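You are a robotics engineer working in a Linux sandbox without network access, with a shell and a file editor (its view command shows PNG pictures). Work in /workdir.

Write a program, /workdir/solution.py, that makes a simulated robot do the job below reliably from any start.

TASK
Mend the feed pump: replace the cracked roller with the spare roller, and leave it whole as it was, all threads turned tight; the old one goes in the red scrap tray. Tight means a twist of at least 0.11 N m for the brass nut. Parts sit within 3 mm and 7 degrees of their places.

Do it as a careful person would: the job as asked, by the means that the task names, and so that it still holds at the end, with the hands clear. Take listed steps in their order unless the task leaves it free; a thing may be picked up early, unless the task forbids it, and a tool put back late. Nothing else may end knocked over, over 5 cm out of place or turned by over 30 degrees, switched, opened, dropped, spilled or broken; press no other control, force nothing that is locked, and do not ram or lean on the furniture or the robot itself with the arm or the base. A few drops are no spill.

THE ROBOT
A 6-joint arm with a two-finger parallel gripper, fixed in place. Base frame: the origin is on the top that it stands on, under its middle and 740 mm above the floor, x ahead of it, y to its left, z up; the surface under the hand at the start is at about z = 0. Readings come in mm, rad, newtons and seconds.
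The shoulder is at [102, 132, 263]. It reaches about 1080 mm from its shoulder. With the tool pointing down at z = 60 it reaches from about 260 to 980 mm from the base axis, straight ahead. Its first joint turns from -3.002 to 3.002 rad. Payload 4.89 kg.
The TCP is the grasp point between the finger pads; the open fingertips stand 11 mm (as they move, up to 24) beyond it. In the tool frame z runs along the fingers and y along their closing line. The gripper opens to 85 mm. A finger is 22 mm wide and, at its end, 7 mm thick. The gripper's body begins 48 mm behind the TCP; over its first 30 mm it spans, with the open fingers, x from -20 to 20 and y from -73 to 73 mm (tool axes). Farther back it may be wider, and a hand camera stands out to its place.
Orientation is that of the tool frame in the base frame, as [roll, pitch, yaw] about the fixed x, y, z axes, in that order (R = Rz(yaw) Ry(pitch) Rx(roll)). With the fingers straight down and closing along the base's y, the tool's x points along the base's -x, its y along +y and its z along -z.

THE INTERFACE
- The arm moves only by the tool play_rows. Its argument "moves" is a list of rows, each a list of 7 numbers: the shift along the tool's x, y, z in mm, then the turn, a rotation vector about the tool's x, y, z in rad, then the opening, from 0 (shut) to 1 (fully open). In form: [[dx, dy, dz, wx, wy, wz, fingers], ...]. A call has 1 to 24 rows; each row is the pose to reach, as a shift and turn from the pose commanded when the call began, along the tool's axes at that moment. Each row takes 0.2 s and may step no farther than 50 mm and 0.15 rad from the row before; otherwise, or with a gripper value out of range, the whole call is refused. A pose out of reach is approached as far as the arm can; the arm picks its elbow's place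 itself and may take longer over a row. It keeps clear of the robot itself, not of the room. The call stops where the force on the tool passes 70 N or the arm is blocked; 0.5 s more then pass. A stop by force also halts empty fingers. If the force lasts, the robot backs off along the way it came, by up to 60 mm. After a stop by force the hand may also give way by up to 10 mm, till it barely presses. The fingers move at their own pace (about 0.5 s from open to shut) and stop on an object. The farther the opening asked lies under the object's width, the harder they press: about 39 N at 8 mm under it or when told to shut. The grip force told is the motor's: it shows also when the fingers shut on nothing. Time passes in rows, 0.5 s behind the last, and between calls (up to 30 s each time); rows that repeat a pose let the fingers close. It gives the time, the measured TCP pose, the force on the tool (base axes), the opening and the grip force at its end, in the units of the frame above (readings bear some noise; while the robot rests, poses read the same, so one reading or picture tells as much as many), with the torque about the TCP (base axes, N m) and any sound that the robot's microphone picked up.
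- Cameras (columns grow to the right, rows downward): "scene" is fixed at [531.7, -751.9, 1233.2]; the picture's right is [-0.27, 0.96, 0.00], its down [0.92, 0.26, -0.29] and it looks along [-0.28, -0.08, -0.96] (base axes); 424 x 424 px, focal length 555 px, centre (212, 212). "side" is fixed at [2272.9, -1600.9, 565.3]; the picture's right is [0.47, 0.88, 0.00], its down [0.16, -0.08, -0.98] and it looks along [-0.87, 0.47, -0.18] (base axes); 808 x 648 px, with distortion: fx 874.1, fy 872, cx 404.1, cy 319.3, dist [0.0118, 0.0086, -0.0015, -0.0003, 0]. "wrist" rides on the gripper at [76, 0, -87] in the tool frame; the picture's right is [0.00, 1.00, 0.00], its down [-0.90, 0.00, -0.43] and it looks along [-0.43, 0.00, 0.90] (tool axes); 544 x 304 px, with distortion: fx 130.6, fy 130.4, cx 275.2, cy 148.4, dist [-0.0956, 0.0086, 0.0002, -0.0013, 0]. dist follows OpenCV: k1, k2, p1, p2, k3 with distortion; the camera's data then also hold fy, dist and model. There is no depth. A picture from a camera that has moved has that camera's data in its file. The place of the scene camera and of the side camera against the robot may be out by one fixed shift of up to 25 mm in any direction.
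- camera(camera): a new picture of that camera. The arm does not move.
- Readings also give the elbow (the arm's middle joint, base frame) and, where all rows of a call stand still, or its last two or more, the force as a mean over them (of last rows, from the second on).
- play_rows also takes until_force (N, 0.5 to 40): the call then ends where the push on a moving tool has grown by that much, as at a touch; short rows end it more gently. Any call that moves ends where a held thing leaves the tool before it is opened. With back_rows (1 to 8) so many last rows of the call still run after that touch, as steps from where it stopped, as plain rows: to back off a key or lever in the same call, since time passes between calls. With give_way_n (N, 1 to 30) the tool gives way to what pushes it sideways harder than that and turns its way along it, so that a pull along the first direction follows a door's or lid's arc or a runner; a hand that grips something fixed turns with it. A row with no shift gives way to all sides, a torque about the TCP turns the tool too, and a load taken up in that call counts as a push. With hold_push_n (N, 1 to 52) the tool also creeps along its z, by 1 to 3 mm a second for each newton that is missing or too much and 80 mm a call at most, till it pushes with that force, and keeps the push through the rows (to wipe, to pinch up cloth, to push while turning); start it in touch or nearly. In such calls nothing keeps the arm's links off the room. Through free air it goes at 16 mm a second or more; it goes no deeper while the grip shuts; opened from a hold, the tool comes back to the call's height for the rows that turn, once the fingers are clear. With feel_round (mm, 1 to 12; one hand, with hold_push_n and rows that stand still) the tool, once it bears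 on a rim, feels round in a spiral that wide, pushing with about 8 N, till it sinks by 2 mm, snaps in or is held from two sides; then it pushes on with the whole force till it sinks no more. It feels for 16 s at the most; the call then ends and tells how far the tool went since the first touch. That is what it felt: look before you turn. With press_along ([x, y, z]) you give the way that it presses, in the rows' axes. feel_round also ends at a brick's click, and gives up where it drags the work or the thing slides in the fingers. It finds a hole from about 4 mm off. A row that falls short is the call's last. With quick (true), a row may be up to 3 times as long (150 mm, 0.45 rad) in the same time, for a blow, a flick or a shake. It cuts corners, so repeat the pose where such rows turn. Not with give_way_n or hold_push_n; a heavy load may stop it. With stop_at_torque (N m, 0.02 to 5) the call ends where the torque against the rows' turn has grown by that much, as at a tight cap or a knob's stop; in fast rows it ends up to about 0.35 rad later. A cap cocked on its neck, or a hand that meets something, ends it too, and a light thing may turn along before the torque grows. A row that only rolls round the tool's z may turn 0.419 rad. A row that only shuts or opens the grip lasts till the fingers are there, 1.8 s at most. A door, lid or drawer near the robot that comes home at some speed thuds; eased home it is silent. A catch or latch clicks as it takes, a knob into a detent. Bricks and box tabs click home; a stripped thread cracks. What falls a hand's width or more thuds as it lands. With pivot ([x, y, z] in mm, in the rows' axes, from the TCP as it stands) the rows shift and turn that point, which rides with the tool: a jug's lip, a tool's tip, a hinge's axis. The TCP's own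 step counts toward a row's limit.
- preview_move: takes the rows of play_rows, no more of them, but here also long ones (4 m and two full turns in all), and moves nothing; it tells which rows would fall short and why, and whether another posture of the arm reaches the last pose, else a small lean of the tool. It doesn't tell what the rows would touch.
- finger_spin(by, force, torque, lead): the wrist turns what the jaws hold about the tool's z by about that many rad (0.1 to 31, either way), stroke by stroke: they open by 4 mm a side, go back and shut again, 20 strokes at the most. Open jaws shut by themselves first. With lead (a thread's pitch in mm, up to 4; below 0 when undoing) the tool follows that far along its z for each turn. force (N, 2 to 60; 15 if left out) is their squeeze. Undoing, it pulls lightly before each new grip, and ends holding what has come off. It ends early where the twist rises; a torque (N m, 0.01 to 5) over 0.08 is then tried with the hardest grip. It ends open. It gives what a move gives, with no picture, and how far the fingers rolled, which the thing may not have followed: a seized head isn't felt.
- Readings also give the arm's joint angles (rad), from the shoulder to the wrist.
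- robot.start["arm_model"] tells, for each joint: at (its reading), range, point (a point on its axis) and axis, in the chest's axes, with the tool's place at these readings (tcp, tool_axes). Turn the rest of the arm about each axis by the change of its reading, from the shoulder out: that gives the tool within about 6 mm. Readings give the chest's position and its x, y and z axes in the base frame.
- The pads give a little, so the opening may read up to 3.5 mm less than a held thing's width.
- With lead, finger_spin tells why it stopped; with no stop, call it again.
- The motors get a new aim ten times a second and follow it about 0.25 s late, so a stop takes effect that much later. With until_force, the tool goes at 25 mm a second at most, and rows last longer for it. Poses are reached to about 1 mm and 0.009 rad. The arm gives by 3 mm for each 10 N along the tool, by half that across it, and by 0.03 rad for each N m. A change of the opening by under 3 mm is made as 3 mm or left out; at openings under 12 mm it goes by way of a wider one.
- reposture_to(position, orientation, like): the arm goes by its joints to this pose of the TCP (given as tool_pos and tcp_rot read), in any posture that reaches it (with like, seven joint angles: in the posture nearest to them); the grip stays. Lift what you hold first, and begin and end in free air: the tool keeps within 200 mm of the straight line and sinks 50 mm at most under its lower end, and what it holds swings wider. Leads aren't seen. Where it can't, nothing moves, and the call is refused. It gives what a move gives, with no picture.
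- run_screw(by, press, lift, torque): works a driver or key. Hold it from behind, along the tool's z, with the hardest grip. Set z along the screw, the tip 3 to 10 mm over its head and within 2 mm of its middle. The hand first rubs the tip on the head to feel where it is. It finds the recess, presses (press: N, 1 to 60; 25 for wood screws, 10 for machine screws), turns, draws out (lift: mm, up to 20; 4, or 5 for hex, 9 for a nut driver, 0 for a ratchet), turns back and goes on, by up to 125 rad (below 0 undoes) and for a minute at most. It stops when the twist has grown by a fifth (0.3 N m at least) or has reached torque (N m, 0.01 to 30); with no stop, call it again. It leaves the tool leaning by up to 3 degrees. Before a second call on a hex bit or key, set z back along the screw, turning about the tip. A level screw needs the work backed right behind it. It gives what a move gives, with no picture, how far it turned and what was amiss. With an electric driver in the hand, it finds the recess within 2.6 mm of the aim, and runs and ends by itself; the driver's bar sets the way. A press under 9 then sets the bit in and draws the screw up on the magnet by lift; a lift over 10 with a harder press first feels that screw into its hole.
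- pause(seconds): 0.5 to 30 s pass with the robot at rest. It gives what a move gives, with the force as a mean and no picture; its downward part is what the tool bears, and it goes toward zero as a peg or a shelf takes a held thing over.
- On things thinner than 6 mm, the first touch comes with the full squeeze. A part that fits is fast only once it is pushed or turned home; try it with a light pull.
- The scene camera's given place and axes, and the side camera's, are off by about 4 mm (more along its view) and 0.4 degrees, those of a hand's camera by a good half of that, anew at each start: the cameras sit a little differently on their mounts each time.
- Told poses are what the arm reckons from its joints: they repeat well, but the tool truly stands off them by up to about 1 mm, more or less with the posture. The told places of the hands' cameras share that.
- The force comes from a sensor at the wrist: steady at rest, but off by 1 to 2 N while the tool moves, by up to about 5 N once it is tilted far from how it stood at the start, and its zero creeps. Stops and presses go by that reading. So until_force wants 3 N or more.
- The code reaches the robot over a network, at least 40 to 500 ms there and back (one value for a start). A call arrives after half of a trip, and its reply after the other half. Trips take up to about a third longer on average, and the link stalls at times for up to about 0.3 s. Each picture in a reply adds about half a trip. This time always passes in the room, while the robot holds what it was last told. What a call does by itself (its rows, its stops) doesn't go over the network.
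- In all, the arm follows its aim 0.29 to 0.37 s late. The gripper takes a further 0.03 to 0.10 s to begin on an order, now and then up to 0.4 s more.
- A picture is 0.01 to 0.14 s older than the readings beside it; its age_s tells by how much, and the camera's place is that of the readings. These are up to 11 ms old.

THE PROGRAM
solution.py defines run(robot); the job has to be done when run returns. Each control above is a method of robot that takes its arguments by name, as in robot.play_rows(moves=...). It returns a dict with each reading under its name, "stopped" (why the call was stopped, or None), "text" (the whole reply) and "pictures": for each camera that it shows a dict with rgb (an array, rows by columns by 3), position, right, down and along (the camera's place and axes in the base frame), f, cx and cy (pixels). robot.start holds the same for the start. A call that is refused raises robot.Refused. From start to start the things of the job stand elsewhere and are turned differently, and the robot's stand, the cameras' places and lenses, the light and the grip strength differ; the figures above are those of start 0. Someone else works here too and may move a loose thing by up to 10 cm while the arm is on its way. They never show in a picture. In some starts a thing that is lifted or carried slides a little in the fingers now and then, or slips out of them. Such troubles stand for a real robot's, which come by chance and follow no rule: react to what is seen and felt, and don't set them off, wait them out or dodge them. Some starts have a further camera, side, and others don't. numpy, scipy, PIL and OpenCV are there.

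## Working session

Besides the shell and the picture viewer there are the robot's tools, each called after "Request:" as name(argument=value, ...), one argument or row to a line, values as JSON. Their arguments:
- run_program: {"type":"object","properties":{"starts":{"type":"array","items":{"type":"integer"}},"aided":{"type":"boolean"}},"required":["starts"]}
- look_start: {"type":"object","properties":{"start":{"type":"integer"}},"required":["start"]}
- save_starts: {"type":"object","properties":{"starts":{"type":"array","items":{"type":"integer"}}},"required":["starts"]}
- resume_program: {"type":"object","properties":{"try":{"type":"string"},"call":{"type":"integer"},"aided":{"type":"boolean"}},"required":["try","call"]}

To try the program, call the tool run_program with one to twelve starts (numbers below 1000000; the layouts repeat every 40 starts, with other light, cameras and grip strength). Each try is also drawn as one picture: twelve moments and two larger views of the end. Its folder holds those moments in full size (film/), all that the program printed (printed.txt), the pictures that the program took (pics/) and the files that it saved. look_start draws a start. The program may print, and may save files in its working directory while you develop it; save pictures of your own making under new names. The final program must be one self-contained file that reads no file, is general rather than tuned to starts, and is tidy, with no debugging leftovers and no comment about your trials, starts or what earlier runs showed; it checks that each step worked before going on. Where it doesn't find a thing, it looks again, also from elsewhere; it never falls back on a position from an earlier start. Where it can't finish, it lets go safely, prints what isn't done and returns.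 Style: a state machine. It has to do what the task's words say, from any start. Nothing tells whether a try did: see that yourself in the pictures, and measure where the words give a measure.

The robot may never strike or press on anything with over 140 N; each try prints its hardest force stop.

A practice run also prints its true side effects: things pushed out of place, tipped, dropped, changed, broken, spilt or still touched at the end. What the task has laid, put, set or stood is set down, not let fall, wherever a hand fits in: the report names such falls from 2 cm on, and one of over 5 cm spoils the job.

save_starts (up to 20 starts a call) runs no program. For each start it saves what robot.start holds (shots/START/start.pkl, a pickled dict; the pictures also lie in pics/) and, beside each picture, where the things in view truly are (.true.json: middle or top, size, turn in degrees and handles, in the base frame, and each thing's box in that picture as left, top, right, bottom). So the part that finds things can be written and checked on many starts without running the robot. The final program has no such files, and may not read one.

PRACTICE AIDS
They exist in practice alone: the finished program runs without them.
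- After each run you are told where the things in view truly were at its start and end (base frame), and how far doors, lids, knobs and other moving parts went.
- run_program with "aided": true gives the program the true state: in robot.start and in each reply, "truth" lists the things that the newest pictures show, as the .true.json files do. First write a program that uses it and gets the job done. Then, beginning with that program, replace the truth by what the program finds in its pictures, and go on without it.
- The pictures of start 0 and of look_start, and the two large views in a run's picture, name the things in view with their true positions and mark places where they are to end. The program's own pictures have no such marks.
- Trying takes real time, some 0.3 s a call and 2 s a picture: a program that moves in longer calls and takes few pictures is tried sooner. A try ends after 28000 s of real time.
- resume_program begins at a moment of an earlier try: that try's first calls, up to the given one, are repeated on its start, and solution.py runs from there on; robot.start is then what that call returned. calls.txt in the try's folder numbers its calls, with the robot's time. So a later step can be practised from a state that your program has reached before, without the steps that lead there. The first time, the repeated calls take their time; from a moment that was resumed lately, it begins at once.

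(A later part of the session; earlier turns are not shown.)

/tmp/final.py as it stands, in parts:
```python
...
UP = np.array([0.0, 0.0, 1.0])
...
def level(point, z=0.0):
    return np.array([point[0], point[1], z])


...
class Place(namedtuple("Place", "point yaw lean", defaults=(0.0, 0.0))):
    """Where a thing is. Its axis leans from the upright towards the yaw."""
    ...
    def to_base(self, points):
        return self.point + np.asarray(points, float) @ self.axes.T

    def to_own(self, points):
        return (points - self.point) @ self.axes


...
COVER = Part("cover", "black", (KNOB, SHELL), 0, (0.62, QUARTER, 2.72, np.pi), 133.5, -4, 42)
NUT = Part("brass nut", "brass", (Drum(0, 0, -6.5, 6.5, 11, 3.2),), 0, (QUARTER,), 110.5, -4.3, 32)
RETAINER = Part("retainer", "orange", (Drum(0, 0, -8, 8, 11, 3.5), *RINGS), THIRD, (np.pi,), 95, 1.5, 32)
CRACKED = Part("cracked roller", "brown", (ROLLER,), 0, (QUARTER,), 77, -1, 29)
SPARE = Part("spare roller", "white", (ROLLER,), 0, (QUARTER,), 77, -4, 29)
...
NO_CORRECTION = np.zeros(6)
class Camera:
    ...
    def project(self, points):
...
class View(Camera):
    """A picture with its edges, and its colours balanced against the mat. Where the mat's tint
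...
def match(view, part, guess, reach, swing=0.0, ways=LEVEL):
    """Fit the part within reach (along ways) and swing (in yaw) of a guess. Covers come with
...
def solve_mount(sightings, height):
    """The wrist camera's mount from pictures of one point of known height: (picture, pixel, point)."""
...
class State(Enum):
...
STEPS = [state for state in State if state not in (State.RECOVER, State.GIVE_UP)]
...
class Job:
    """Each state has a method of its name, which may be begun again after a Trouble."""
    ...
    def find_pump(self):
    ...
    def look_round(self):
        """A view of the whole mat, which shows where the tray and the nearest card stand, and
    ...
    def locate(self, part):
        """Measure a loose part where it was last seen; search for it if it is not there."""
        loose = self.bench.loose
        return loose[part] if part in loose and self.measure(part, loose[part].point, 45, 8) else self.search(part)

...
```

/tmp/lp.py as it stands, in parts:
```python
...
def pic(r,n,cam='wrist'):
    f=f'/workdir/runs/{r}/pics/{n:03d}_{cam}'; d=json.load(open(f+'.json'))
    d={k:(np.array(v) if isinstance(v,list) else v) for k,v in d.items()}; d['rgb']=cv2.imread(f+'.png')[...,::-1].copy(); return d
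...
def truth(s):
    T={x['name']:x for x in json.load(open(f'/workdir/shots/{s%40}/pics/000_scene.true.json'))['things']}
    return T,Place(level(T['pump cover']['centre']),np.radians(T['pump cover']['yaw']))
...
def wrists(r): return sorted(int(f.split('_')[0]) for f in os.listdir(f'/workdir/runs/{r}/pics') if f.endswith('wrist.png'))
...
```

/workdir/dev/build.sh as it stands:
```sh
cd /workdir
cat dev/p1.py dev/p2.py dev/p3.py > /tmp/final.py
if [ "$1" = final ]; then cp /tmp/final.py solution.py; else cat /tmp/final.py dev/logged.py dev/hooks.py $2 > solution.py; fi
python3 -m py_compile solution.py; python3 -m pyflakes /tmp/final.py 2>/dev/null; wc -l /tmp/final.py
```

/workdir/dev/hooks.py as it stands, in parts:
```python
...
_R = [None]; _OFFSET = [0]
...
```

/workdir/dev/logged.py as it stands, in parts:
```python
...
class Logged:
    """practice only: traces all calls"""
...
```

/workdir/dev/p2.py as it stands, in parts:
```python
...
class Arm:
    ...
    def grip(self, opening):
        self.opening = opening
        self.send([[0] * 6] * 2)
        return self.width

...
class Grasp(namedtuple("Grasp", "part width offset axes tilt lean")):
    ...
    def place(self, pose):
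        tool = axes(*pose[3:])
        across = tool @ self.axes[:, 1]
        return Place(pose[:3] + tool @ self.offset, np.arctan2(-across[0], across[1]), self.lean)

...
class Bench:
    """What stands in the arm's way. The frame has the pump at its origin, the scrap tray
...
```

```bash
cd /workdir; sh dev/build.sh final; cat > /tmp/m19.py <<'EOF'
exec(open('/tmp/lp.py').read())
T,F=truth(6019); r='046_start6019'; S=[]
for n in wrists(r)[:16]:
    p=pic(r,n); o=F.to_own(p['position'])
    if abs(o[2]-272.5)<4:
        v=View(p,NO_CORRECTION,None); s=match(v,COVER,Place(level(F.point,COVER.seat),F.yaw),8)
        if s.sure: S.append((p,v.project(s.place.point),s.place.point))
print(len(S)); m,mis=solve_mount(S[:7],COVER.seat); print(m.tolist(),mis)
open('/tmp/mount.txt','w').write(str(m.tolist()))
EOF
python3 /tmp/m19.py; cat > dev/xres19.py <<EOF

def run(robot):
    _R[0] = robot = Logged(robot)
    job = Job(robot); job.arm.grip(32)
    job.mount = np.array($(cat /tmp/mount.txt))
    job.bench = b = Bench(job.find_pump()); b.fitted = {SPARE, RETAINER}
    job.nut_top = -UP
    job.look_round()
    b.loose[COVER] = Place(b.frame.to_base([-297, -38, 78.5])); job.locate(COVER)
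    b.loose[CRACKED] = Place(b.frame.to_base([260, -19, 14]))
    b.loose[NUT] = Place(b.frame.to_base([-96, -38, 6.5]), 0, np.pi)
    STEPS[:] = [State.FIT_NUT, State.FIT_COVER, State.WITHDRAW, State.DONE]
    job.run()
EOF
sh dev/build.sh dev dev/xres19.py
```

```text
1478 /tmp/final.py
8
[-1.984980048257939, 0.7707641636313588, -0.6659313254075477, -0.0006239928796826607, -0.00025472677123141433, -0.0013194643340378454] 0.10369272034781574
1478 /tmp/final.py
```

Request:
resume_program(
  try="046_start6019",
  call=322,
)

```text
start 6019: the program ran to its end; ended at 953 s after 152 calls; force stops 0; side effects: none; picture: runs/048_start6019/film.png
truly, at the start (base frame, mm): spare roller middle [248.0, -780.0, 10.0], turned -24.0 degrees; pump roller middle [135.0, -749.0, 77.0], turned 0.0 degrees; pump roller middle [95.0, -749.0, 77.0], turned 0.0 degrees; roller retainer middle [115.0, -766.0, 95.0], turned 0.0 degrees; brass nut middle [115.0, -760.0, 110.0], turned 0.0 degrees; pump cover middle [115.0, -760.0, 98.0], turned 0.0 degrees; cracked roller middle [115.0, -783.0, 77.0], turned 0.0 degrees; red scrap tray inside top [385.0, -765.0, 4.0], turned 0.0 degrees; fermenter leaflet middle [280.0, -564.0, 133.0], turned 180.0 degrees; air sparger middle [-24.0, -415.0, 71.0], turned 180.0 degrees; feed pump middle [115.0, -766.0, 57.0], turned 0.0 degrees; acidity probe middle [-71.0, -414.0, 61.0], turned 180.0 degrees; harvest tube middle [-47.0, -366.0, 63.0], turned -180.0 degrees; oxygen probe middle [-119.0, -414.0, 61.0], turned 180.0 degrees; stirrer shaft middle [-95.0, -366.0, 72.0], turned -180.0 degrees; fermenter vessel middle [105.0, -300.0, 68.0], turned -180.0 degrees
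truly, at the end (base frame, mm): spare roller middle [115.0, -783.0, 77.0], turned -21.0 degrees; pump roller middle [135.0, -749.0, 77.0], turned 0.0 degrees; pump roller middle [95.0, -748.0, 77.0], turned 0.0 degrees; roller retainer middle [115.0, -766.0, 95.0], turned 0.0 degrees; brass nut middle [115.0, -760.0, 110.0], turned -15.0 degrees; pump cover middle [115.0, -760.0, 98.0], turned 0.0 degrees; cracked roller middle [374.0, -778.0, 14.0], turned 17.0 degrees; red scrap tray inside top [385.0, -765.0, 4.0], turned 0.0 degrees; feed pump middle [115.0, -766.0, 57.0], turned 0.0 degrees; fermenter leaflet middle [280.0, -563.0, 133.0], turned 180.0 degrees; scrap tray middle [385.0, -765.0, 11.0], turned 0.0 degrees; pump leaflet middle [-180.0, -626.0, 133.0], turned 0.0 degrees
The pump is mended.
```

```bash
cd /workdir; unset FLIP; sh dev/build.sh final; mkdir -p dev/bak8; cp dev/p1.py dev/p2.py dev/p3.py solution.py dev/bak8/; md5sum solution.py; awk 'length>120' solution.py; diff /tmp/final_bak7.py solution.py; (python3 dev/sim.py 'range(20)' 0.4 '[1]' | cut -c1-250 > /tmp/s1.txt &); python3 dev/sim.py 'range(20,40)' 0.4 '[1]' | cut -c1-250; sleep 15; cat /tmp/s1.txt
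```

```text
1478 /tmp/final.py
a6197dc56248d3bb38a8c8989720bcfe  solution.py
811c811
<         return np.array([gap(pose) for pose in poses])
---
>         return map(gap, poses)
813,815c813,815
<     def best(self, options, room):
<         """The first option that is roomy, else the roomiest one that is free at all."""
<         tried = [(0.0, None)]
---
>     def roomiest(self, options, gaps):
>         """The first option whose gaps are all roomy, else the roomiest free one; and its least gap."""
>         choice, most = None, 0.0
817,818c817,822
<             tried.append((room(option), option))
<             if tried[-1][0] >= self.ROOMY:
---
>             for room in itertools.accumulate(gaps(option), min):
>                 if room <= most:
>                     break
>             else:
>                 choice, most = option, room
>             if most >= self.ROOMY:
820,821c824,828
<         choice = max(tried, key=lambda trial: trial[0])[1]
<         if choice is None:
---
>         return choice, most
> 
>     def best(self, options, gaps):
>         choice, room = self.roomiest(options, gaps)
>         if not room:
850c857
<         def room(corners):
---
>         def gaps(corners):
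855c862
<             return (self.gaps(poses, opening, grasp) + allowance).min()
---
>             return map(np.add, self.gaps(poses, opening, grasp), allowance)
857c864
<         tight = self.gaps([start, goal], opening, grasp)
---
>         tight = list(self.gaps([start, goal], opening, grasp))
859c866
<         way = self.best(sorted(ways, key=effort), room)
---
>         way = self.best(sorted(ways, key=effort), gaps)
871c878
<         return self.best(poses, lambda pose: self.gaps([pose], opening, grasp)[0])
---
>         return self.best(poses, lambda pose: self.gaps([pose], opening, grasp))
873c880
<     def room_to_take(self, part, pose):
---
>     def gaps_to_take(self, part, pose, allowance=4.0):
875c882
<         return self.gaps(poses, part.opening, ignore=part).min() + 4
---
>         return (gap + allowance for gap in self.gaps(poses, part.opening, ignore=part))
880c887
<             return self.room_to_take(part, grasp_of(part, place, self.facing)[1])
---
>             return min(self.gaps_to_take(part, grasp_of(part, place, self.facing)[1], 0))
882c889
<         return min(max(self.room_to_take(part, pose) for _, pose in grasps) for grasps in askew)
---
>         return min(self.roomiest(grasps, lambda option: self.gaps_to_take(part, option[1], 0))[1] for grasps in askew)
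887,888c894,896
<         def room(option):
<             return min(self.room_to_take(part, option[1]), 6 if option[0].lean == place.lean > 0 else np.inf)
---
>         def gaps(option):
>             yield 6 if option[0].lean == place.lean > 0 else np.inf
>             yield from self.gaps_to_take(part, option[1])
891c899
<             return self.best([*righting_grasps(part, place), *moving_grasps(part, place)], room)
---
>             return self.best([*righting_grasps(part, place), *moving_grasps(part, place)], gaps)
895c903
<         return self.best((grasp_of(part, place, usual + turn, tilt) for turn, tilt in options), room)
---
>         return self.best((grasp_of(part, place, usual + turn, tilt) for turn, tilt in options), gaps)
898c906,907
<         """A pose that puts the held part on the mat, near a point and well away from the rest."""
---
>         """A pose that puts the held part on the mat, near a point and well away from the rest.
>         The hand also has to get away from there, and to come back for the part."""
909,914c918,925
<         def room(pose):
<             """The hand also has to get away, and to come back for the part."""
<             gap = self.gaps([pose, raised(pose, 45), raised(pose, 130)], part.opening, grasp).min()
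<             if gap <= 0:
<                 return gap
<             return min(gap, self.room_to_take(part, pose), self.room_to_return(part, grasp.place(pose)) - 4)
---
>         def gaps_to_leave(pose):
>             yield from self.gaps([pose, raised(pose, 45), raised(pose, 130)], part.opening, grasp)
>             yield from self.gaps_to_take(part, pose)
> 
>         def gaps(pose):
>             """A spot from which a fallen part can only be moved on as it lies is the last choice."""
>             yield from gaps_to_leave(pose)
>             yield max(self.room_to_return(part, grasp.place(pose)), min(gaps_to_leave(pose)) / 100)
917c928
<         spots = sorted(spots.reshape(-1, 3), key=drawback)[:150]
---
>         spots = sorted(spots.reshape(-1, 3), key=drawback)
919c930
<         return self.best((grasp.pose(spot, self.facing + turn) for spot in spots for turn in turns), room)
---
>         return self.best((grasp.pose(spot, self.facing + turn) for spot in spots for turn in turns), gaps)
925c936
<         return self.best(poses, lambda pose: self.gaps([pose], grasp.part.opening)[0] + 4)
---
>         return self.best(poses, lambda pose: (gap + 4 for gap in self.gaps([pose], grasp.part.opening)))
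```

Request:
run_program(
  starts=[7002,7004,7009,7010,7013,7015,7019,7020,7028,7030,7034,7038],
)

```text
start 7002: the program ran to its end; ended at 562 s after 288 calls; force stops 0; side effects: none; picture: runs/049_start7002/film.png
truly, at the start (base frame, mm): spare roller middle [64.0, -795.0, 10.0], turned 118.0 degrees; pump roller middle [285.0, -698.0, 77.0], turned 0.0 degrees; pump roller middle [245.0, -698.0, 77.0], turned 0.0 degrees; roller retainer middle [265.0, -715.0, 95.0], turned 0.0 degrees; brass nut middle [265.0, -710.0, 110.0], turned 0.0 degrees; pump cover middle [265.0, -710.0, 98.0], turned 0.0 degrees; cracked roller middle [265.0, -733.0, 77.0], turned 0.0 degrees; red scrap tray inside top [535.0, -715.0, 4.0], turned 0.0 degrees; pump leaflet middle [-28.0, -534.0, 133.0], turned 0.0 degrees; air sparger middle [126.0, -365.0, 71.0], turned 180.0 degrees; acidity probe middle [79.0, -364.0, 61.0], turned 180.0 degrees; oxygen probe middle [31.0, -364.0, 61.0], turned 180.0 degrees; temperature probe middle [-17.0, -364.0, 61.0], turned 180.0 degrees; harvest tube middle [103.0, -316.0, 63.0], turned -180.0 degrees; stirrer shaft middle [55.0, -316.0, 72.0], turned -180.0 degrees; exhaust condenser middle [7.0, -316.0, 54.0], turned -180.0 degrees
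truly, at the end (base frame, mm): spare roller middle [266.0, -733.0, 77.0], turned 99.0 degrees; pump roller middle [285.0, -699.0, 77.0], turned -1.0 degrees; pump roller middle [246.0, -699.0, 77.0], turned 0.0 degrees; roller retainer middle [266.0, -716.0, 95.0], turned 0.0 degrees; brass nut middle [265.0, -710.0, 110.0], turned 88.0 degrees; pump cover middle [265.0, -710.0, 98.0], turned 1.0 degrees; cracked roller middle [523.0, -731.0, 14.0], turned -2.0 degrees; red scrap tray inside top [535.0, -715.0, 4.0], turned 0.0 degrees; feed pump middle [265.0, -716.0, 57.0], turned 0.0 degrees; fermenter leaflet middle [430.0, -513.0, 133.0], turned 180.0 degrees; scrap tray middle [535.0, -715.0, 11.0], turned 0.0 degrees; pump leaflet middle [-28.0, -534.0, 133.0], turned 0.0 degrees
The pump is mended.

start 7004: the program ran to its end; ended at 516 s after 280 calls; force stops 0; side effects: none; picture: runs/049_start7004/film.png
truly, at the start (base frame, mm): spare roller middle [902.0, 107.0, 10.0], turned -76.0 degrees; pump roller middle [748.0, 185.0, 77.0], turned 90.0 degrees; pump roller middle [748.0, 145.0, 77.0], turned 90.0 degrees; roller retainer middle [766.0, 165.0, 95.0], turned 90.0 degrees; brass nut middle [760.0, 165.0, 110.0], turned 90.0 degrees; pump cover middle [760.0, 165.0, 98.0], turned 90.0 degrees; cracked roller middle [783.0, 165.0, 77.0], turned 90.0 degrees; red scrap tray inside top [765.0, 435.0, 4.0], turned 90.0 degrees; fermenter leaflet middle [564.0, 330.0, 133.0], turned -90.0 degrees; air sparger middle [415.0, 26.0, 71.0], turned -90.0 degrees; feed pump middle [766.0, 165.0, 57.0], turned 90.0 degrees; harvest tube middle [366.0, 3.0, 63.0], turned -90.0 degrees; acidity probe middle [414.0, -21.0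, 61.0], turned -90.0 degrees; fermenter vessel middle [300.0, 155.0, 68.0], turned -90.0 degrees; oxygen probe middle [414.0, -69.0, 61.0], turned -90.0 degrees; stirrer shaft middle [366.0, -45.0, 72.0], turned -90.0 degrees
truly, at the end (base frame, mm): spare roller middle [783.0, 165.0, 77.0], turned -76.0 degrees; pump roller middle [748.0, 185.0, 77.0], turned 90.0 degrees; pump roller middle [748.0, 146.0, 77.0], turned 90.0 degrees; roller retainer middle [766.0, 166.0, 95.0], turned 90.0 degrees; brass nut middle [760.0, 165.0, 110.0], turned -180.0 degrees; pump cover middle [760.0, 165.0, 98.0], turned 90.0 degrees; cracked roller middle [778.0, 425.0, 14.0], turned 89.0 degrees; red scrap tray inside top [765.0, 435.0, 4.0], turned 90.0 degrees; feed pump middle [766.0, 165.0, 57.0], turned 90.0 degrees; fermenter leaflet middle [564.0, 330.0, 133.0], turned -90.0 degrees; scrap tray middle [765.0, 435.0, 11.0], turned 90.0 degrees; pump leaflet middle [637.0, -134.0, 133.0], turned 86.0 degrees
The pump is mended.

start 7009: the program ran to its end; ended at 619 s after 277 calls; force stops 0; side effects: none; picture: runs/049_start7009/film.png
truly, at the start (base frame, mm): spare roller middle [116.0, -835.0, 10.0], turned 58.0 degrees; pump roller middle [235.0, -749.0, 77.0], turned 0.0 degrees; pump roller middle [195.0, -749.0, 77.0], turned 0.0 degrees; roller retainer middle [215.0, -766.0, 95.0], turned 0.0 degrees; brass nut middle [215.0, -760.0, 110.0], turned 0.0 degrees; pump cover middle [215.0, -760.0, 98.0], turned 0.0 degrees; cracked roller middle [215.0, -783.0, 77.0], turned 0.0 degrees; red scrap tray inside top [485.0, -765.0, 4.0], turned 0.0 degrees; air sparger middle [76.0, -415.0, 71.0], turned 180.0 degrees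; harvest tube middle [53.0, -366.0, 63.0], turned -180.0 degrees; acidity probe middle [29.0, -414.0, 61.0], turned 180.0 degrees; oxygen probe middle [-19.0, -414.0, 61.0], turned 180.0 degrees; stirrer shaft middle [5.0, -366.0, 72.0], turned -180.0 degrees; pump leaflet middle [-65.0, -577.0, 133.0], turned 1.0 degrees; temperature probe middle [-67.0, -414.0, 61.0], turned 180.0 degrees; exhaust condenser middle [-43.0, -366.0, 54.0], turned -180.0 degrees
truly, at the end (base frame, mm): spare roller middle [215.0, -783.0, 77.0], turned 87.0 degrees; pump roller middle [234.0, -749.0, 77.0], turned 0.0 degrees; pump roller middle [195.0, -749.0, 77.0], turned 0.0 degrees; roller retainer middle [214.0, -766.0, 95.0], turned 0.0 degrees; brass nut middle [215.0, -760.0, 110.0], turned 80.0 degrees; pump cover middle [215.0, -760.0, 98.0], turned -1.0 degrees; cracked roller middle [474.0, -782.0, 14.0], turned 0.0 degrees; red scrap tray inside top [485.0, -765.0, 4.0], turned 0.0 degrees; feed pump middle [215.0, -766.0, 57.0], turned 0.0 degrees; fermenter leaflet middle [380.0, -564.0, 133.0], turned 180.0 degrees; scrap tray middle [485.0, -765.0, 11.0], turned 0.0 degrees; pump leaflet middle [-65.0, -577.0, 133.0], turned 1.0 degrees
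The pump is mended.

start 7010: the program ran to its end; ended at 588 s after 311 calls; force stops 0; side effects: none; picture: runs/049_start7010/film.png
truly, at the start (base frame, mm): spare roller middle [505.0, -659.0, 10.0], turned 170.0 degrees; pump roller middle [589.0, -469.0, 77.0], turned 45.0 degrees; pump roller middle [561.0, -497.0, 77.0], turned 45.0 degrees; roller retainer middle [587.0, -496.0, 95.0], turned 45.0 degrees; brass nut middle [583.0, -491.0, 110.0], turned 45.0 degrees; pump cover middle [583.0, -491.0, 98.0], turned 45.0 degrees; cracked roller middle [600.0, -508.0, 77.0], turned 45.0 degrees; red scrap tray inside top [778.0, -304.0, 4.0], turned 45.0 degrees; pump leaflet middle [272.0, -608.0, 133.0], turned 45.0 degrees; temperature probe middle [139.0, -446.0, 61.0], turned -135.0 degrees; oxygen probe middle [173.0, -412.0, 61.0], turned -135.0 degrees; air sparger middle [241.0, -346.0, 71.0], turned -135.0 degrees; acidity probe middle [207.0, -378.0, 61.0], turned -135.0 degrees; stirrer shaft middle [156.0, -361.0, 72.0], turned -135.0 degrees; exhaust condenser middle [122.0, -395.0, 54.0], turned -135.0 degrees; harvest tube middle [190.0, -327.0, 63.0], turned -135.0 degrees
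truly, at the end (base frame, mm): spare roller middle [599.0, -507.0, 77.0], turned 170.0 degrees; pump roller middle [589.0, -469.0, 77.0], turned 45.0 degrees; pump roller middle [561.0, -497.0, 77.0], turned 45.0 degrees; roller retainer middle [588.0, -495.0, 95.0], turned 45.0 degrees; brass nut middle [583.0, -491.0, 110.0], turned 131.0 degrees; pump cover middle [583.0, -491.0, 98.0], turned 56.0 degrees; cracked roller middle [779.0, -320.0, 14.0], turned 60.0 degrees; red scrap tray inside top [778.0, -304.0, 4.0], turned 45.0 degrees; feed pump middle [588.0, -496.0, 57.0], turned 45.0 degrees; fermenter leaflet middle [561.0, -236.0, 133.0], turned -135.0 degrees; scrap tray middle [778.0, -304.0, 11.0], turned 45.0 degrees; pump leaflet middle [272.0, -608.0, 133.0], turned 45.0 degrees
Could not put the cracked roller in the scrap tray: the arm stopped on its way (stopped in row 5: the held thing left the tool; the commanded pose is now the measured one)
The pump is mended.

start 7013: the program ran to its end; ended at 523 s after 271 calls; force stops 0; side effects: none; picture: runs/049_start7013/film.png
truly, at the start (base frame, mm): spare roller middle [95.0, -887.0, 10.0], turned -31.0 degrees; pump roller middle [185.0, -749.0, 77.0], turned 0.0 degrees; pump roller middle [145.0, -749.0, 77.0], turned 0.0 degrees; roller retainer middle [165.0, -766.0, 95.0], turned 0.0 degrees; brass nut middle [165.0, -760.0, 110.0], turned 0.0 degrees; pump cover middle [165.0, -760.0, 98.0], turned 0.0 degrees; cracked roller middle [165.0, -783.0, 77.0], turned 0.0 degrees; red scrap tray inside top [435.0, -765.0, 4.0], turned 0.0 degrees; air sparger middle [26.0, -415.0, 71.0], turned 180.0 degrees; acidity probe middle [-21.0, -414.0, 61.0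], turned 180.0 degrees; harvest tube middle [3.0, -366.0, 63.0], turned -180.0 degrees; pump leaflet middle [-134.0, -595.0, 133.0], turned -4.0 degrees; fermenter leaflet middle [330.0, -564.0, 133.0], turned 180.0 degrees; oxygen probe middle [-69.0, -414.0, 61.0], turned 180.0 degrees; stirrer shaft middle [-45.0, -366.0, 72.0], turned -180.0 degrees; feed pump middle [165.0, -766.0, 57.0], turned 0.0 degrees
truly, at the end (base frame, mm): spare roller middle [164.0, -783.0, 77.0], turned -30.0 degrees; pump roller middle [184.0, -749.0, 77.0], turned 0.0 degrees; pump roller middle [145.0, -749.0, 77.0], turned 0.0 degrees; roller retainer middle [165.0, -766.0, 95.0], turned 0.0 degrees; brass nut middle [165.0, -760.0, 110.0], turned 172.0 degrees; pump cover middle [165.0, -760.0, 98.0], turned 0.0 degrees; cracked roller middle [424.0, -781.0, 14.0], turned -1.0 degrees; red scrap tray inside top [435.0, -765.0, 4.0], turned 0.0 degrees; feed pump middle [165.0, -766.0, 57.0], turned 0.0 degrees; fermenter leaflet middle [330.0, -564.0, 133.0], turned 180.0 degrees; scrap tray middle [435.0, -765.0, 11.0], turned 0.0 degrees; pump leaflet middle [-134.0, -595.0, 133.0], turned -4.0 degrees
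The pump is mended.

start 7015: the program ran to its end; ended at 625 s after 332 calls; force stops 0; side effects: none; picture: runs/049_start7015/film.png
truly, at the start (base frame, mm): spare roller middle [871.0, -112.0, 10.0], turned 121.0 degrees; pump roller middle [699.0, -165.0, 77.0], turned 90.0 degrees; pump roller middle [699.0, -205.0, 77.0], turned 90.0 degrees; roller retainer middle [716.0, -185.0, 95.0], turned 90.0 degrees; brass nut middle [710.0, -185.0, 110.0], turned 90.0 degrees; pump cover middle [710.0, -185.0, 98.0], turned 90.0 degrees; cracked roller middle [733.0, -185.0, 77.0], turned 90.0 degrees; red scrap tray inside top [715.0, 85.0, 4.0], turned 90.0 degrees; fermenter leaflet middle [514.0, -20.0, 133.0], turned -90.0 degrees; scrap tray middle [715.0, 85.0, 11.0], turned 90.0 degrees; rotor leaflet middle [570.0, 347.0, 133.0], turned -180.0 degrees; feed pump middle [716.0, -185.0, 57.0], turned 90.0 degrees; head plate middle [295.0, 115.0, 16.0], turned -90.0 degrees
truly, at the end (base frame, mm): spare roller middle [733.0, -185.0, 77.0], turned 121.0 degrees; pump roller middle [698.0, -165.0, 77.0], turned 90.0 degrees; pump roller middle [698.0, -204.0, 77.0], turned 90.0 degrees; roller retainer middle [716.0, -185.0, 95.0], turned 90.0 degrees; brass nut middle [710.0, -185.0, 110.0], turned 37.0 degrees; pump cover middle [710.0, -185.0, 98.0], turned 87.0 degrees; cracked roller middle [729.0, 75.0, 14.0], turned 89.0 degrees; red scrap tray inside top [715.0, 85.0, 4.0], turned 90.0 degrees; feed pump middle [716.0, -185.0, 57.0], turned 90.0 degrees; fermenter leaflet middle [514.0, -20.0, 133.0], turned -90.0 degrees; scrap tray middle [715.0, 85.0, 11.0], turned 90.0 degrees; pump leaflet middle [548.0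, -486.0, 133.0], turned 90.0 degrees
Could not take the cover off: the cover was lost (stopped in row 8: the held thing left the tool; the commanded pose is now the measured one)
Could not unscrew the brass nut: the arm stopped on its way (stopped in row 1: the held thing left the tool; the commanded pose is now the measured one)
The pump is mended.

start 7019: the program ran to its end; ended at 561 s after 286 calls; force stops 0; side effects: none; picture: runs/049_start7019/film.png
truly, at the start (base frame, mm): spare roller middle [248.0, -780.0, 10.0], turned -24.0 degrees; pump roller middle [135.0, -749.0, 77.0], turned 0.0 degrees; pump roller middle [95.0, -749.0, 77.0], turned 0.0 degrees; roller retainer middle [115.0, -766.0, 95.0], turned 0.0 degrees; brass nut middle [115.0, -760.0, 110.0], turned 0.0 degrees; pump cover middle [115.0, -760.0, 98.0], turned 0.0 degrees; cracked roller middle [115.0, -783.0, 77.0], turned 0.0 degrees; red scrap tray inside top [385.0, -765.0, 4.0], turned 0.0 degrees; air sparger middle [-24.0, -415.0, 71.0], turned 180.0 degrees; pump leaflet middle [-180.0, -626.0, 133.0], turned 0.0 degrees; acidity probe middle [-71.0, -414.0, 61.0], turned 180.0 degrees; harvest tube middle [-47.0, -366.0, 63.0], turned -180.0 degrees; feed pump middle [115.0, -766.0, 57.0], turned 0.0 degrees; fermenter leaflet middle [280.0, -564.0, 133.0], turned 180.0 degrees; oxygen probe middle [-119.0, -414.0, 61.0], turned 180.0 degrees; stirrer shaft middle [-95.0, -366.0, 72.0], turned -180.0 degrees
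truly, at the end (base frame, mm): spare roller middle [115.0, -783.0, 77.0], turned -23.0 degrees; pump roller middle [135.0, -748.0, 77.0], turned 0.0 degrees; pump roller middle [95.0, -749.0, 77.0], turned 0.0 degrees; roller retainer middle [115.0, -766.0, 95.0], turned 0.0 degrees; brass nut middle [115.0, -760.0, 110.0], turned 82.0 degrees; pump cover middle [115.0, -760.0, 98.0], turned 0.0 degrees; cracked roller middle [375.0, -776.0, 14.0], turned 0.0 degrees; red scrap tray inside top [385.0, -765.0, 4.0], turned 0.0 degrees; feed pump middle [115.0, -766.0, 57.0], turned 0.0 degrees; fermenter leaflet middle [280.0, -564.0, 133.0], turned 180.0 degrees; scrap tray middle [385.0, -765.0, 11.0], turned 0.0 degrees; pump leaflet middle [-180.0, -626.0, 133.0], turned 0.0 degrees
The pump is mended.

start 7020: the program ran to its end; ended at 565 s after 283 calls; force stops 0; side effects: none; picture: runs/049_start7020/film.png
truly, at the start (base frame, mm): spare roller middle [388.0, -715.0, 10.0], turned 100.0 degrees; pump roller middle [235.0, -749.0, 77.0], turned 0.0 degrees; pump roller middle [195.0, -749.0, 77.0], turned 0.0 degrees; roller retainer middle [215.0, -766.0, 95.0], turned 0.0 degrees; brass nut middle [215.0, -760.0, 110.0], turned 0.0 degrees; pump cover middle [215.0, -760.0, 98.0], turned 0.0 degrees; cracked roller middle [215.0, -783.0, 77.0], turned 0.0 degrees; red scrap tray inside top [485.0, -765.0, 4.0], turned 0.0 degrees; thumb nut middle [447.0, -200.0, 8.0], turned 180.0 degrees; head plate middle [515.0, -345.0, 16.0], turned 180.0 degrees; fermenter leaflet middle [380.0, -564.0, 133.0], turned 180.0 degrees; impeller middle [265.0, -172.0, 9.0], turned 180.0 degrees; fermenter vessel middle [205.0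, -300.0, 68.0], turned -180.0 degrees; spacer sleeve middle [200.0, -165.0, 10.0], turned 180.0 degrees; impeller middle [135.0, -172.0, 9.0], turned 180.0 degrees; air sparger middle [76.0, -415.0, 71.0], turned 180.0 degrees
truly, at the end (base frame, mm): spare roller middle [215.0, -783.0, 77.0], turned 101.0 degrees; pump roller middle [235.0, -749.0, 77.0], turned 0.0 degrees; pump roller middle [196.0, -749.0, 77.0], turned 0.0 degrees; roller retainer middle [215.0, -766.0, 95.0], turned 0.0 degrees; brass nut middle [215.0, -760.0, 110.0], turned 112.0 degrees; pump cover middle [215.0, -760.0, 98.0], turned 0.0 degrees; cracked roller middle [475.0, -783.0, 14.0], turned 0.0 degrees; red scrap tray inside top [485.0, -765.0, 4.0], turned 0.0 degrees; feed pump middle [215.0, -766.0, 57.0], turned 0.0 degrees; fermenter leaflet middle [380.0, -564.0, 133.0], turned 180.0 degrees; scrap tray middle [485.0, -765.0, 11.0], turned 0.0 degrees; pump leaflet middle [-74.0, -555.0, 133.0], turned -1.0 degrees
The pump is mended.

start 7028: the program ran to its end; ended at 620 s after 286 calls; force stops 0; side effects: none; picture: runs/049_start7028/film.png
truly, at the start (base frame, mm): spare roller middle [283.0, -752.0, 10.0], turned 88.0 degrees; pump roller middle [377.0, -611.0, 77.0], turned 45.0 degrees; pump roller middle [349.0, -639.0, 77.0], turned 45.0 degrees; roller retainer middle [375.0, -637.0, 95.0], turned 45.0 degrees; brass nut middle [371.0, -633.0, 110.0], turned 45.0 degrees; pump cover middle [371.0, -633.0, 98.0], turned 45.0 degrees; cracked roller middle [387.0, -649.0, 77.0], turned 45.0 degrees; red scrap tray inside top [566.0, -446.0, 4.0], turned 45.0 degrees; pump leaflet middle [33.0, -704.0, 133.0], turned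 46.0 degrees; air sparger middle [29.0, -487.0, 71.0], turned -135.0 degrees; oxygen probe middle [-39.0, -554.0, 61.0], turned -135.0 degrees; temperature probe middle [-73.0, -588.0, 61.0], turned -135.0 degrees; acidity probe middle [-5.0, -520.0, 61.0], turned -135.0 degrees; harvest tube middle [-22.0, -469.0, 63.0], turned -135.0 degrees; stirrer shaft middle [-56.0, -503.0, 72.0], turned -135.0 degrees; exhaust condenser middle [-90.0, -537.0, 54.0], turned -135.0 degrees
truly, at the end (base frame, mm): spare roller middle [387.0, -649.0, 77.0], turned 89.0 degrees; pump roller middle [377.0, -611.0, 77.0], turned 45.0 degrees; pump roller middle [349.0, -639.0, 77.0], turned 45.0 degrees; roller retainer middle [376.0, -637.0, 95.0], turned 45.0 degrees; brass nut middle [371.0, -633.0, 110.0], turned 129.0 degrees; pump cover middle [371.0, -633.0, 98.0], turned 45.0 degrees; cracked roller middle [567.0, -459.0, 14.0], turned 44.0 degrees; red scrap tray inside top [566.0, -446.0, 4.0], turned 45.0 degrees; feed pump middle [375.0, -637.0, 57.0], turned 45.0 degrees; fermenter leaflet middle [349.0, -377.0, 133.0], turned -135.0 degrees; scrap tray middle [566.0, -446.0, 11.0], turned 45.0 degrees; pump leaflet middle [33.0, -704.0, 133.0], turned 46.0 degrees
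The pump is mended.

start 7030: the program ran to its end; ended at 587 s after 297 calls; force stops 0; side effects: none; picture: runs/049_start7030/film.png
truly, at the start (base frame, mm): spare roller middle [103.0, -946.0, 10.0], turned -105.0 degrees; pump roller middle [185.0, -749.0, 77.0], turned 0.0 degrees; pump roller middle [145.0, -749.0, 77.0], turned 0.0 degrees; roller retainer middle [165.0, -766.0, 95.0], turned 0.0 degrees; brass nut middle [165.0, -760.0, 110.0], turned 0.0 degrees; pump cover middle [165.0, -760.0, 98.0], turned 0.0 degrees; cracked roller middle [165.0, -783.0, 77.0], turned 0.0 degrees; red scrap tray inside top [435.0, -765.0, 4.0], turned 0.0 degrees; fermenter leaflet middle [330.0, -564.0, 133.0], turned 180.0 degrees; air sparger middle [26.0, -415.0, 71.0], turned 180.0 degrees; head plate middle [465.0, -345.0, 16.0], turned 180.0 degrees; fermenter vessel middle [155.0, -300.0, 68.0], turned -180.0 degrees; feed pump middle [165.0, -766.0, 57.0], turned 0.0 degrees; harvest tube middle [3.0, -366.0, 63.0], turned -180.0 degrees; scrap tray middle [435.0, -765.0, 11.0], turned 0.0 degrees; acidity probe middle [-21.0, -414.0, 61.0], turned 180.0 degrees
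truly, at the end (base frame, mm): spare roller middle [165.0, -782.0, 77.0], turned -76.0 degrees; pump roller middle [184.0, -748.0, 77.0], turned 1.0 degrees; pump roller middle [145.0, -748.0, 77.0], turned 0.0 degrees; roller retainer middle [165.0, -765.0, 95.0], turned 0.0 degrees; brass nut middle [165.0, -759.0, 110.0], turned 173.0 degrees; pump cover middle [165.0, -759.0, 98.0], turned 1.0 degrees; cracked roller middle [423.0, -779.0, 14.0], turned 0.0 degrees; red scrap tray inside top [435.0, -765.0, 4.0], turned 0.0 degrees; feed pump middle [165.0, -765.0, 57.0], turned 0.0 degrees; fermenter leaflet middle [330.0, -564.0, 133.0], turned 180.0 degrees; scrap tray middle [435.0, -765.0, 11.0], turned 0.0 degrees; pump leaflet middle [-125.0, -558.0, 133.0], turned 0.0 degrees
The pump is mended.

start 7034: the program ran to its end; ended at 665 s after 320 calls; force stops 0; side effects: none; picture: runs/049_start7034/film.png
truly, at the start (base frame, mm): spare roller middle [42.0, -881.0, 10.0], turned 178.0 degrees; pump roller middle [185.0, -749.0, 77.0], turned 0.0 degrees; pump roller middle [145.0, -749.0, 77.0], turned 0.0 degrees; roller retainer middle [165.0, -766.0, 95.0], turned 0.0 degrees; brass nut middle [165.0, -760.0, 110.0], turned 0.0 degrees; pump cover middle [165.0, -760.0, 98.0], turned 0.0 degrees; cracked roller middle [165.0, -783.0, 77.0], turned 0.0 degrees; red scrap tray inside top [435.0, -765.0, 4.0], turned 0.0 degrees; air sparger middle [26.0, -415.0, 71.0], turned 180.0 degrees; harvest tube middle [3.0, -366.0, 63.0], turned -180.0 degrees; acidity probe middle [-21.0, -414.0, 61.0], turned 180.0 degrees; stirrer shaft middle [-45.0, -366.0, 72.0], turned -180.0 degrees; oxygen probe middle [-69.0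, -414.0, 61.0], turned 180.0 degrees; temperature probe middle [-117.0, -414.0, 61.0], turned 180.0 degrees; exhaust condenser middle [-93.0, -366.0, 54.0], turned -180.0 degrees; probe holder middle [-45.0, -390.0, 18.0], turned -180.0 degrees
truly, at the end (base frame, mm): spare roller middle [165.0, -783.0, 77.0], turned 177.0 degrees; pump roller middle [185.0, -749.0, 77.0], turned 1.0 degrees; pump roller middle [145.0, -748.0, 77.0], turned 0.0 degrees; roller retainer middle [165.0, -766.0, 95.0], turned 0.0 degrees; brass nut middle [165.0, -760.0, 110.0], turned 89.0 degrees; pump cover middle [165.0, -760.0, 98.0], turned 1.0 degrees; cracked roller middle [426.0, -780.0, 14.0], turned 1.0 degrees; red scrap tray inside top [435.0, -765.0, 4.0], turned 0.0 degrees; feed pump middle [165.0, -766.0, 57.0], turned 0.0 degrees; fermenter leaflet middle [330.0, -564.0, 133.0], turned 180.0 degrees; scrap tray middle [435.0, -765.0, 11.0], turned 0.0 degrees; pump leaflet middle [-129.0, -623.0, 133.0], turned -1.0 degrees
Could not fit the spare roller: the spare roller does not go into its seat
The pump is mended.

start 7038: the program ran to its end; ended at 547 s after 286 calls; force stops 0; side effects: none; picture: runs/049_start7038/film.png
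truly, at the start (base frame, mm): spare roller middle [203.0, -789.0, 10.0], turned 177.0 degrees; pump roller middle [377.0, -611.0, 77.0], turned 45.0 degrees; pump roller middle [349.0, -639.0, 77.0], turned 45.0 degrees; roller retainer middle [375.0, -637.0, 95.0], turned 45.0 degrees; brass nut middle [371.0, -633.0, 110.0], turned 45.0 degrees; pump cover middle [371.0, -633.0, 98.0], turned 45.0 degrees; cracked roller middle [387.0, -649.0, 77.0], turned 45.0 degrees; red scrap tray inside top [566.0, -446.0, 4.0], turned 45.0 degrees; air sparger middle [29.0, -487.0, 71.0], turned -135.0 degrees; acidity probe middle [-5.0, -520.0, 61.0], turned -135.0 degrees; harvest tube middle [-22.0, -469.0, 63.0], turned -135.0 degrees; oxygen probe middle [-39.0, -554.0, 61.0], turned -135.0 degrees; stirrer shaft middle [-56.0, -503.0, 72.0], turned -135.0 degrees; temperature probe middle [-73.0, -588.0, 61.0], turned -135.0 degrees; exhaust condenser middle [-90.0, -537.0, 54.0], turned -135.0 degrees; pump leaflet middle [54.0, -738.0, 133.0], turned 49.0 degrees
truly, at the end (base frame, mm): spare roller middle [388.0, -648.0, 77.0], turned 177.0 degrees; pump roller middle [377.0, -610.0, 77.0], turned 45.0 degrees; pump roller middle [350.0, -638.0, 77.0], turned 45.0 degrees; roller retainer middle [376.0, -637.0, 95.0], turned 45.0 degrees; brass nut middle [371.0, -633.0, 110.0], turned 132.0 degrees; pump cover middle [371.0, -633.0, 98.0], turned 45.0 degrees; cracked roller middle [566.0, -461.0, 14.0], turned 45.0 degrees; red scrap tray inside top [566.0, -446.0, 4.0], turned 45.0 degrees; feed pump middle [376.0, -637.0, 57.0], turned 45.0 degrees; fermenter leaflet middle [349.0, -377.0, 133.0], turned -135.0 degrees; scrap tray middle [566.0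, -446.0, 11.0], turned 45.0 degrees; pump leaflet middle [54.0, -738.0, 133.0], turned 49.0 degrees
The pump is mended.
```

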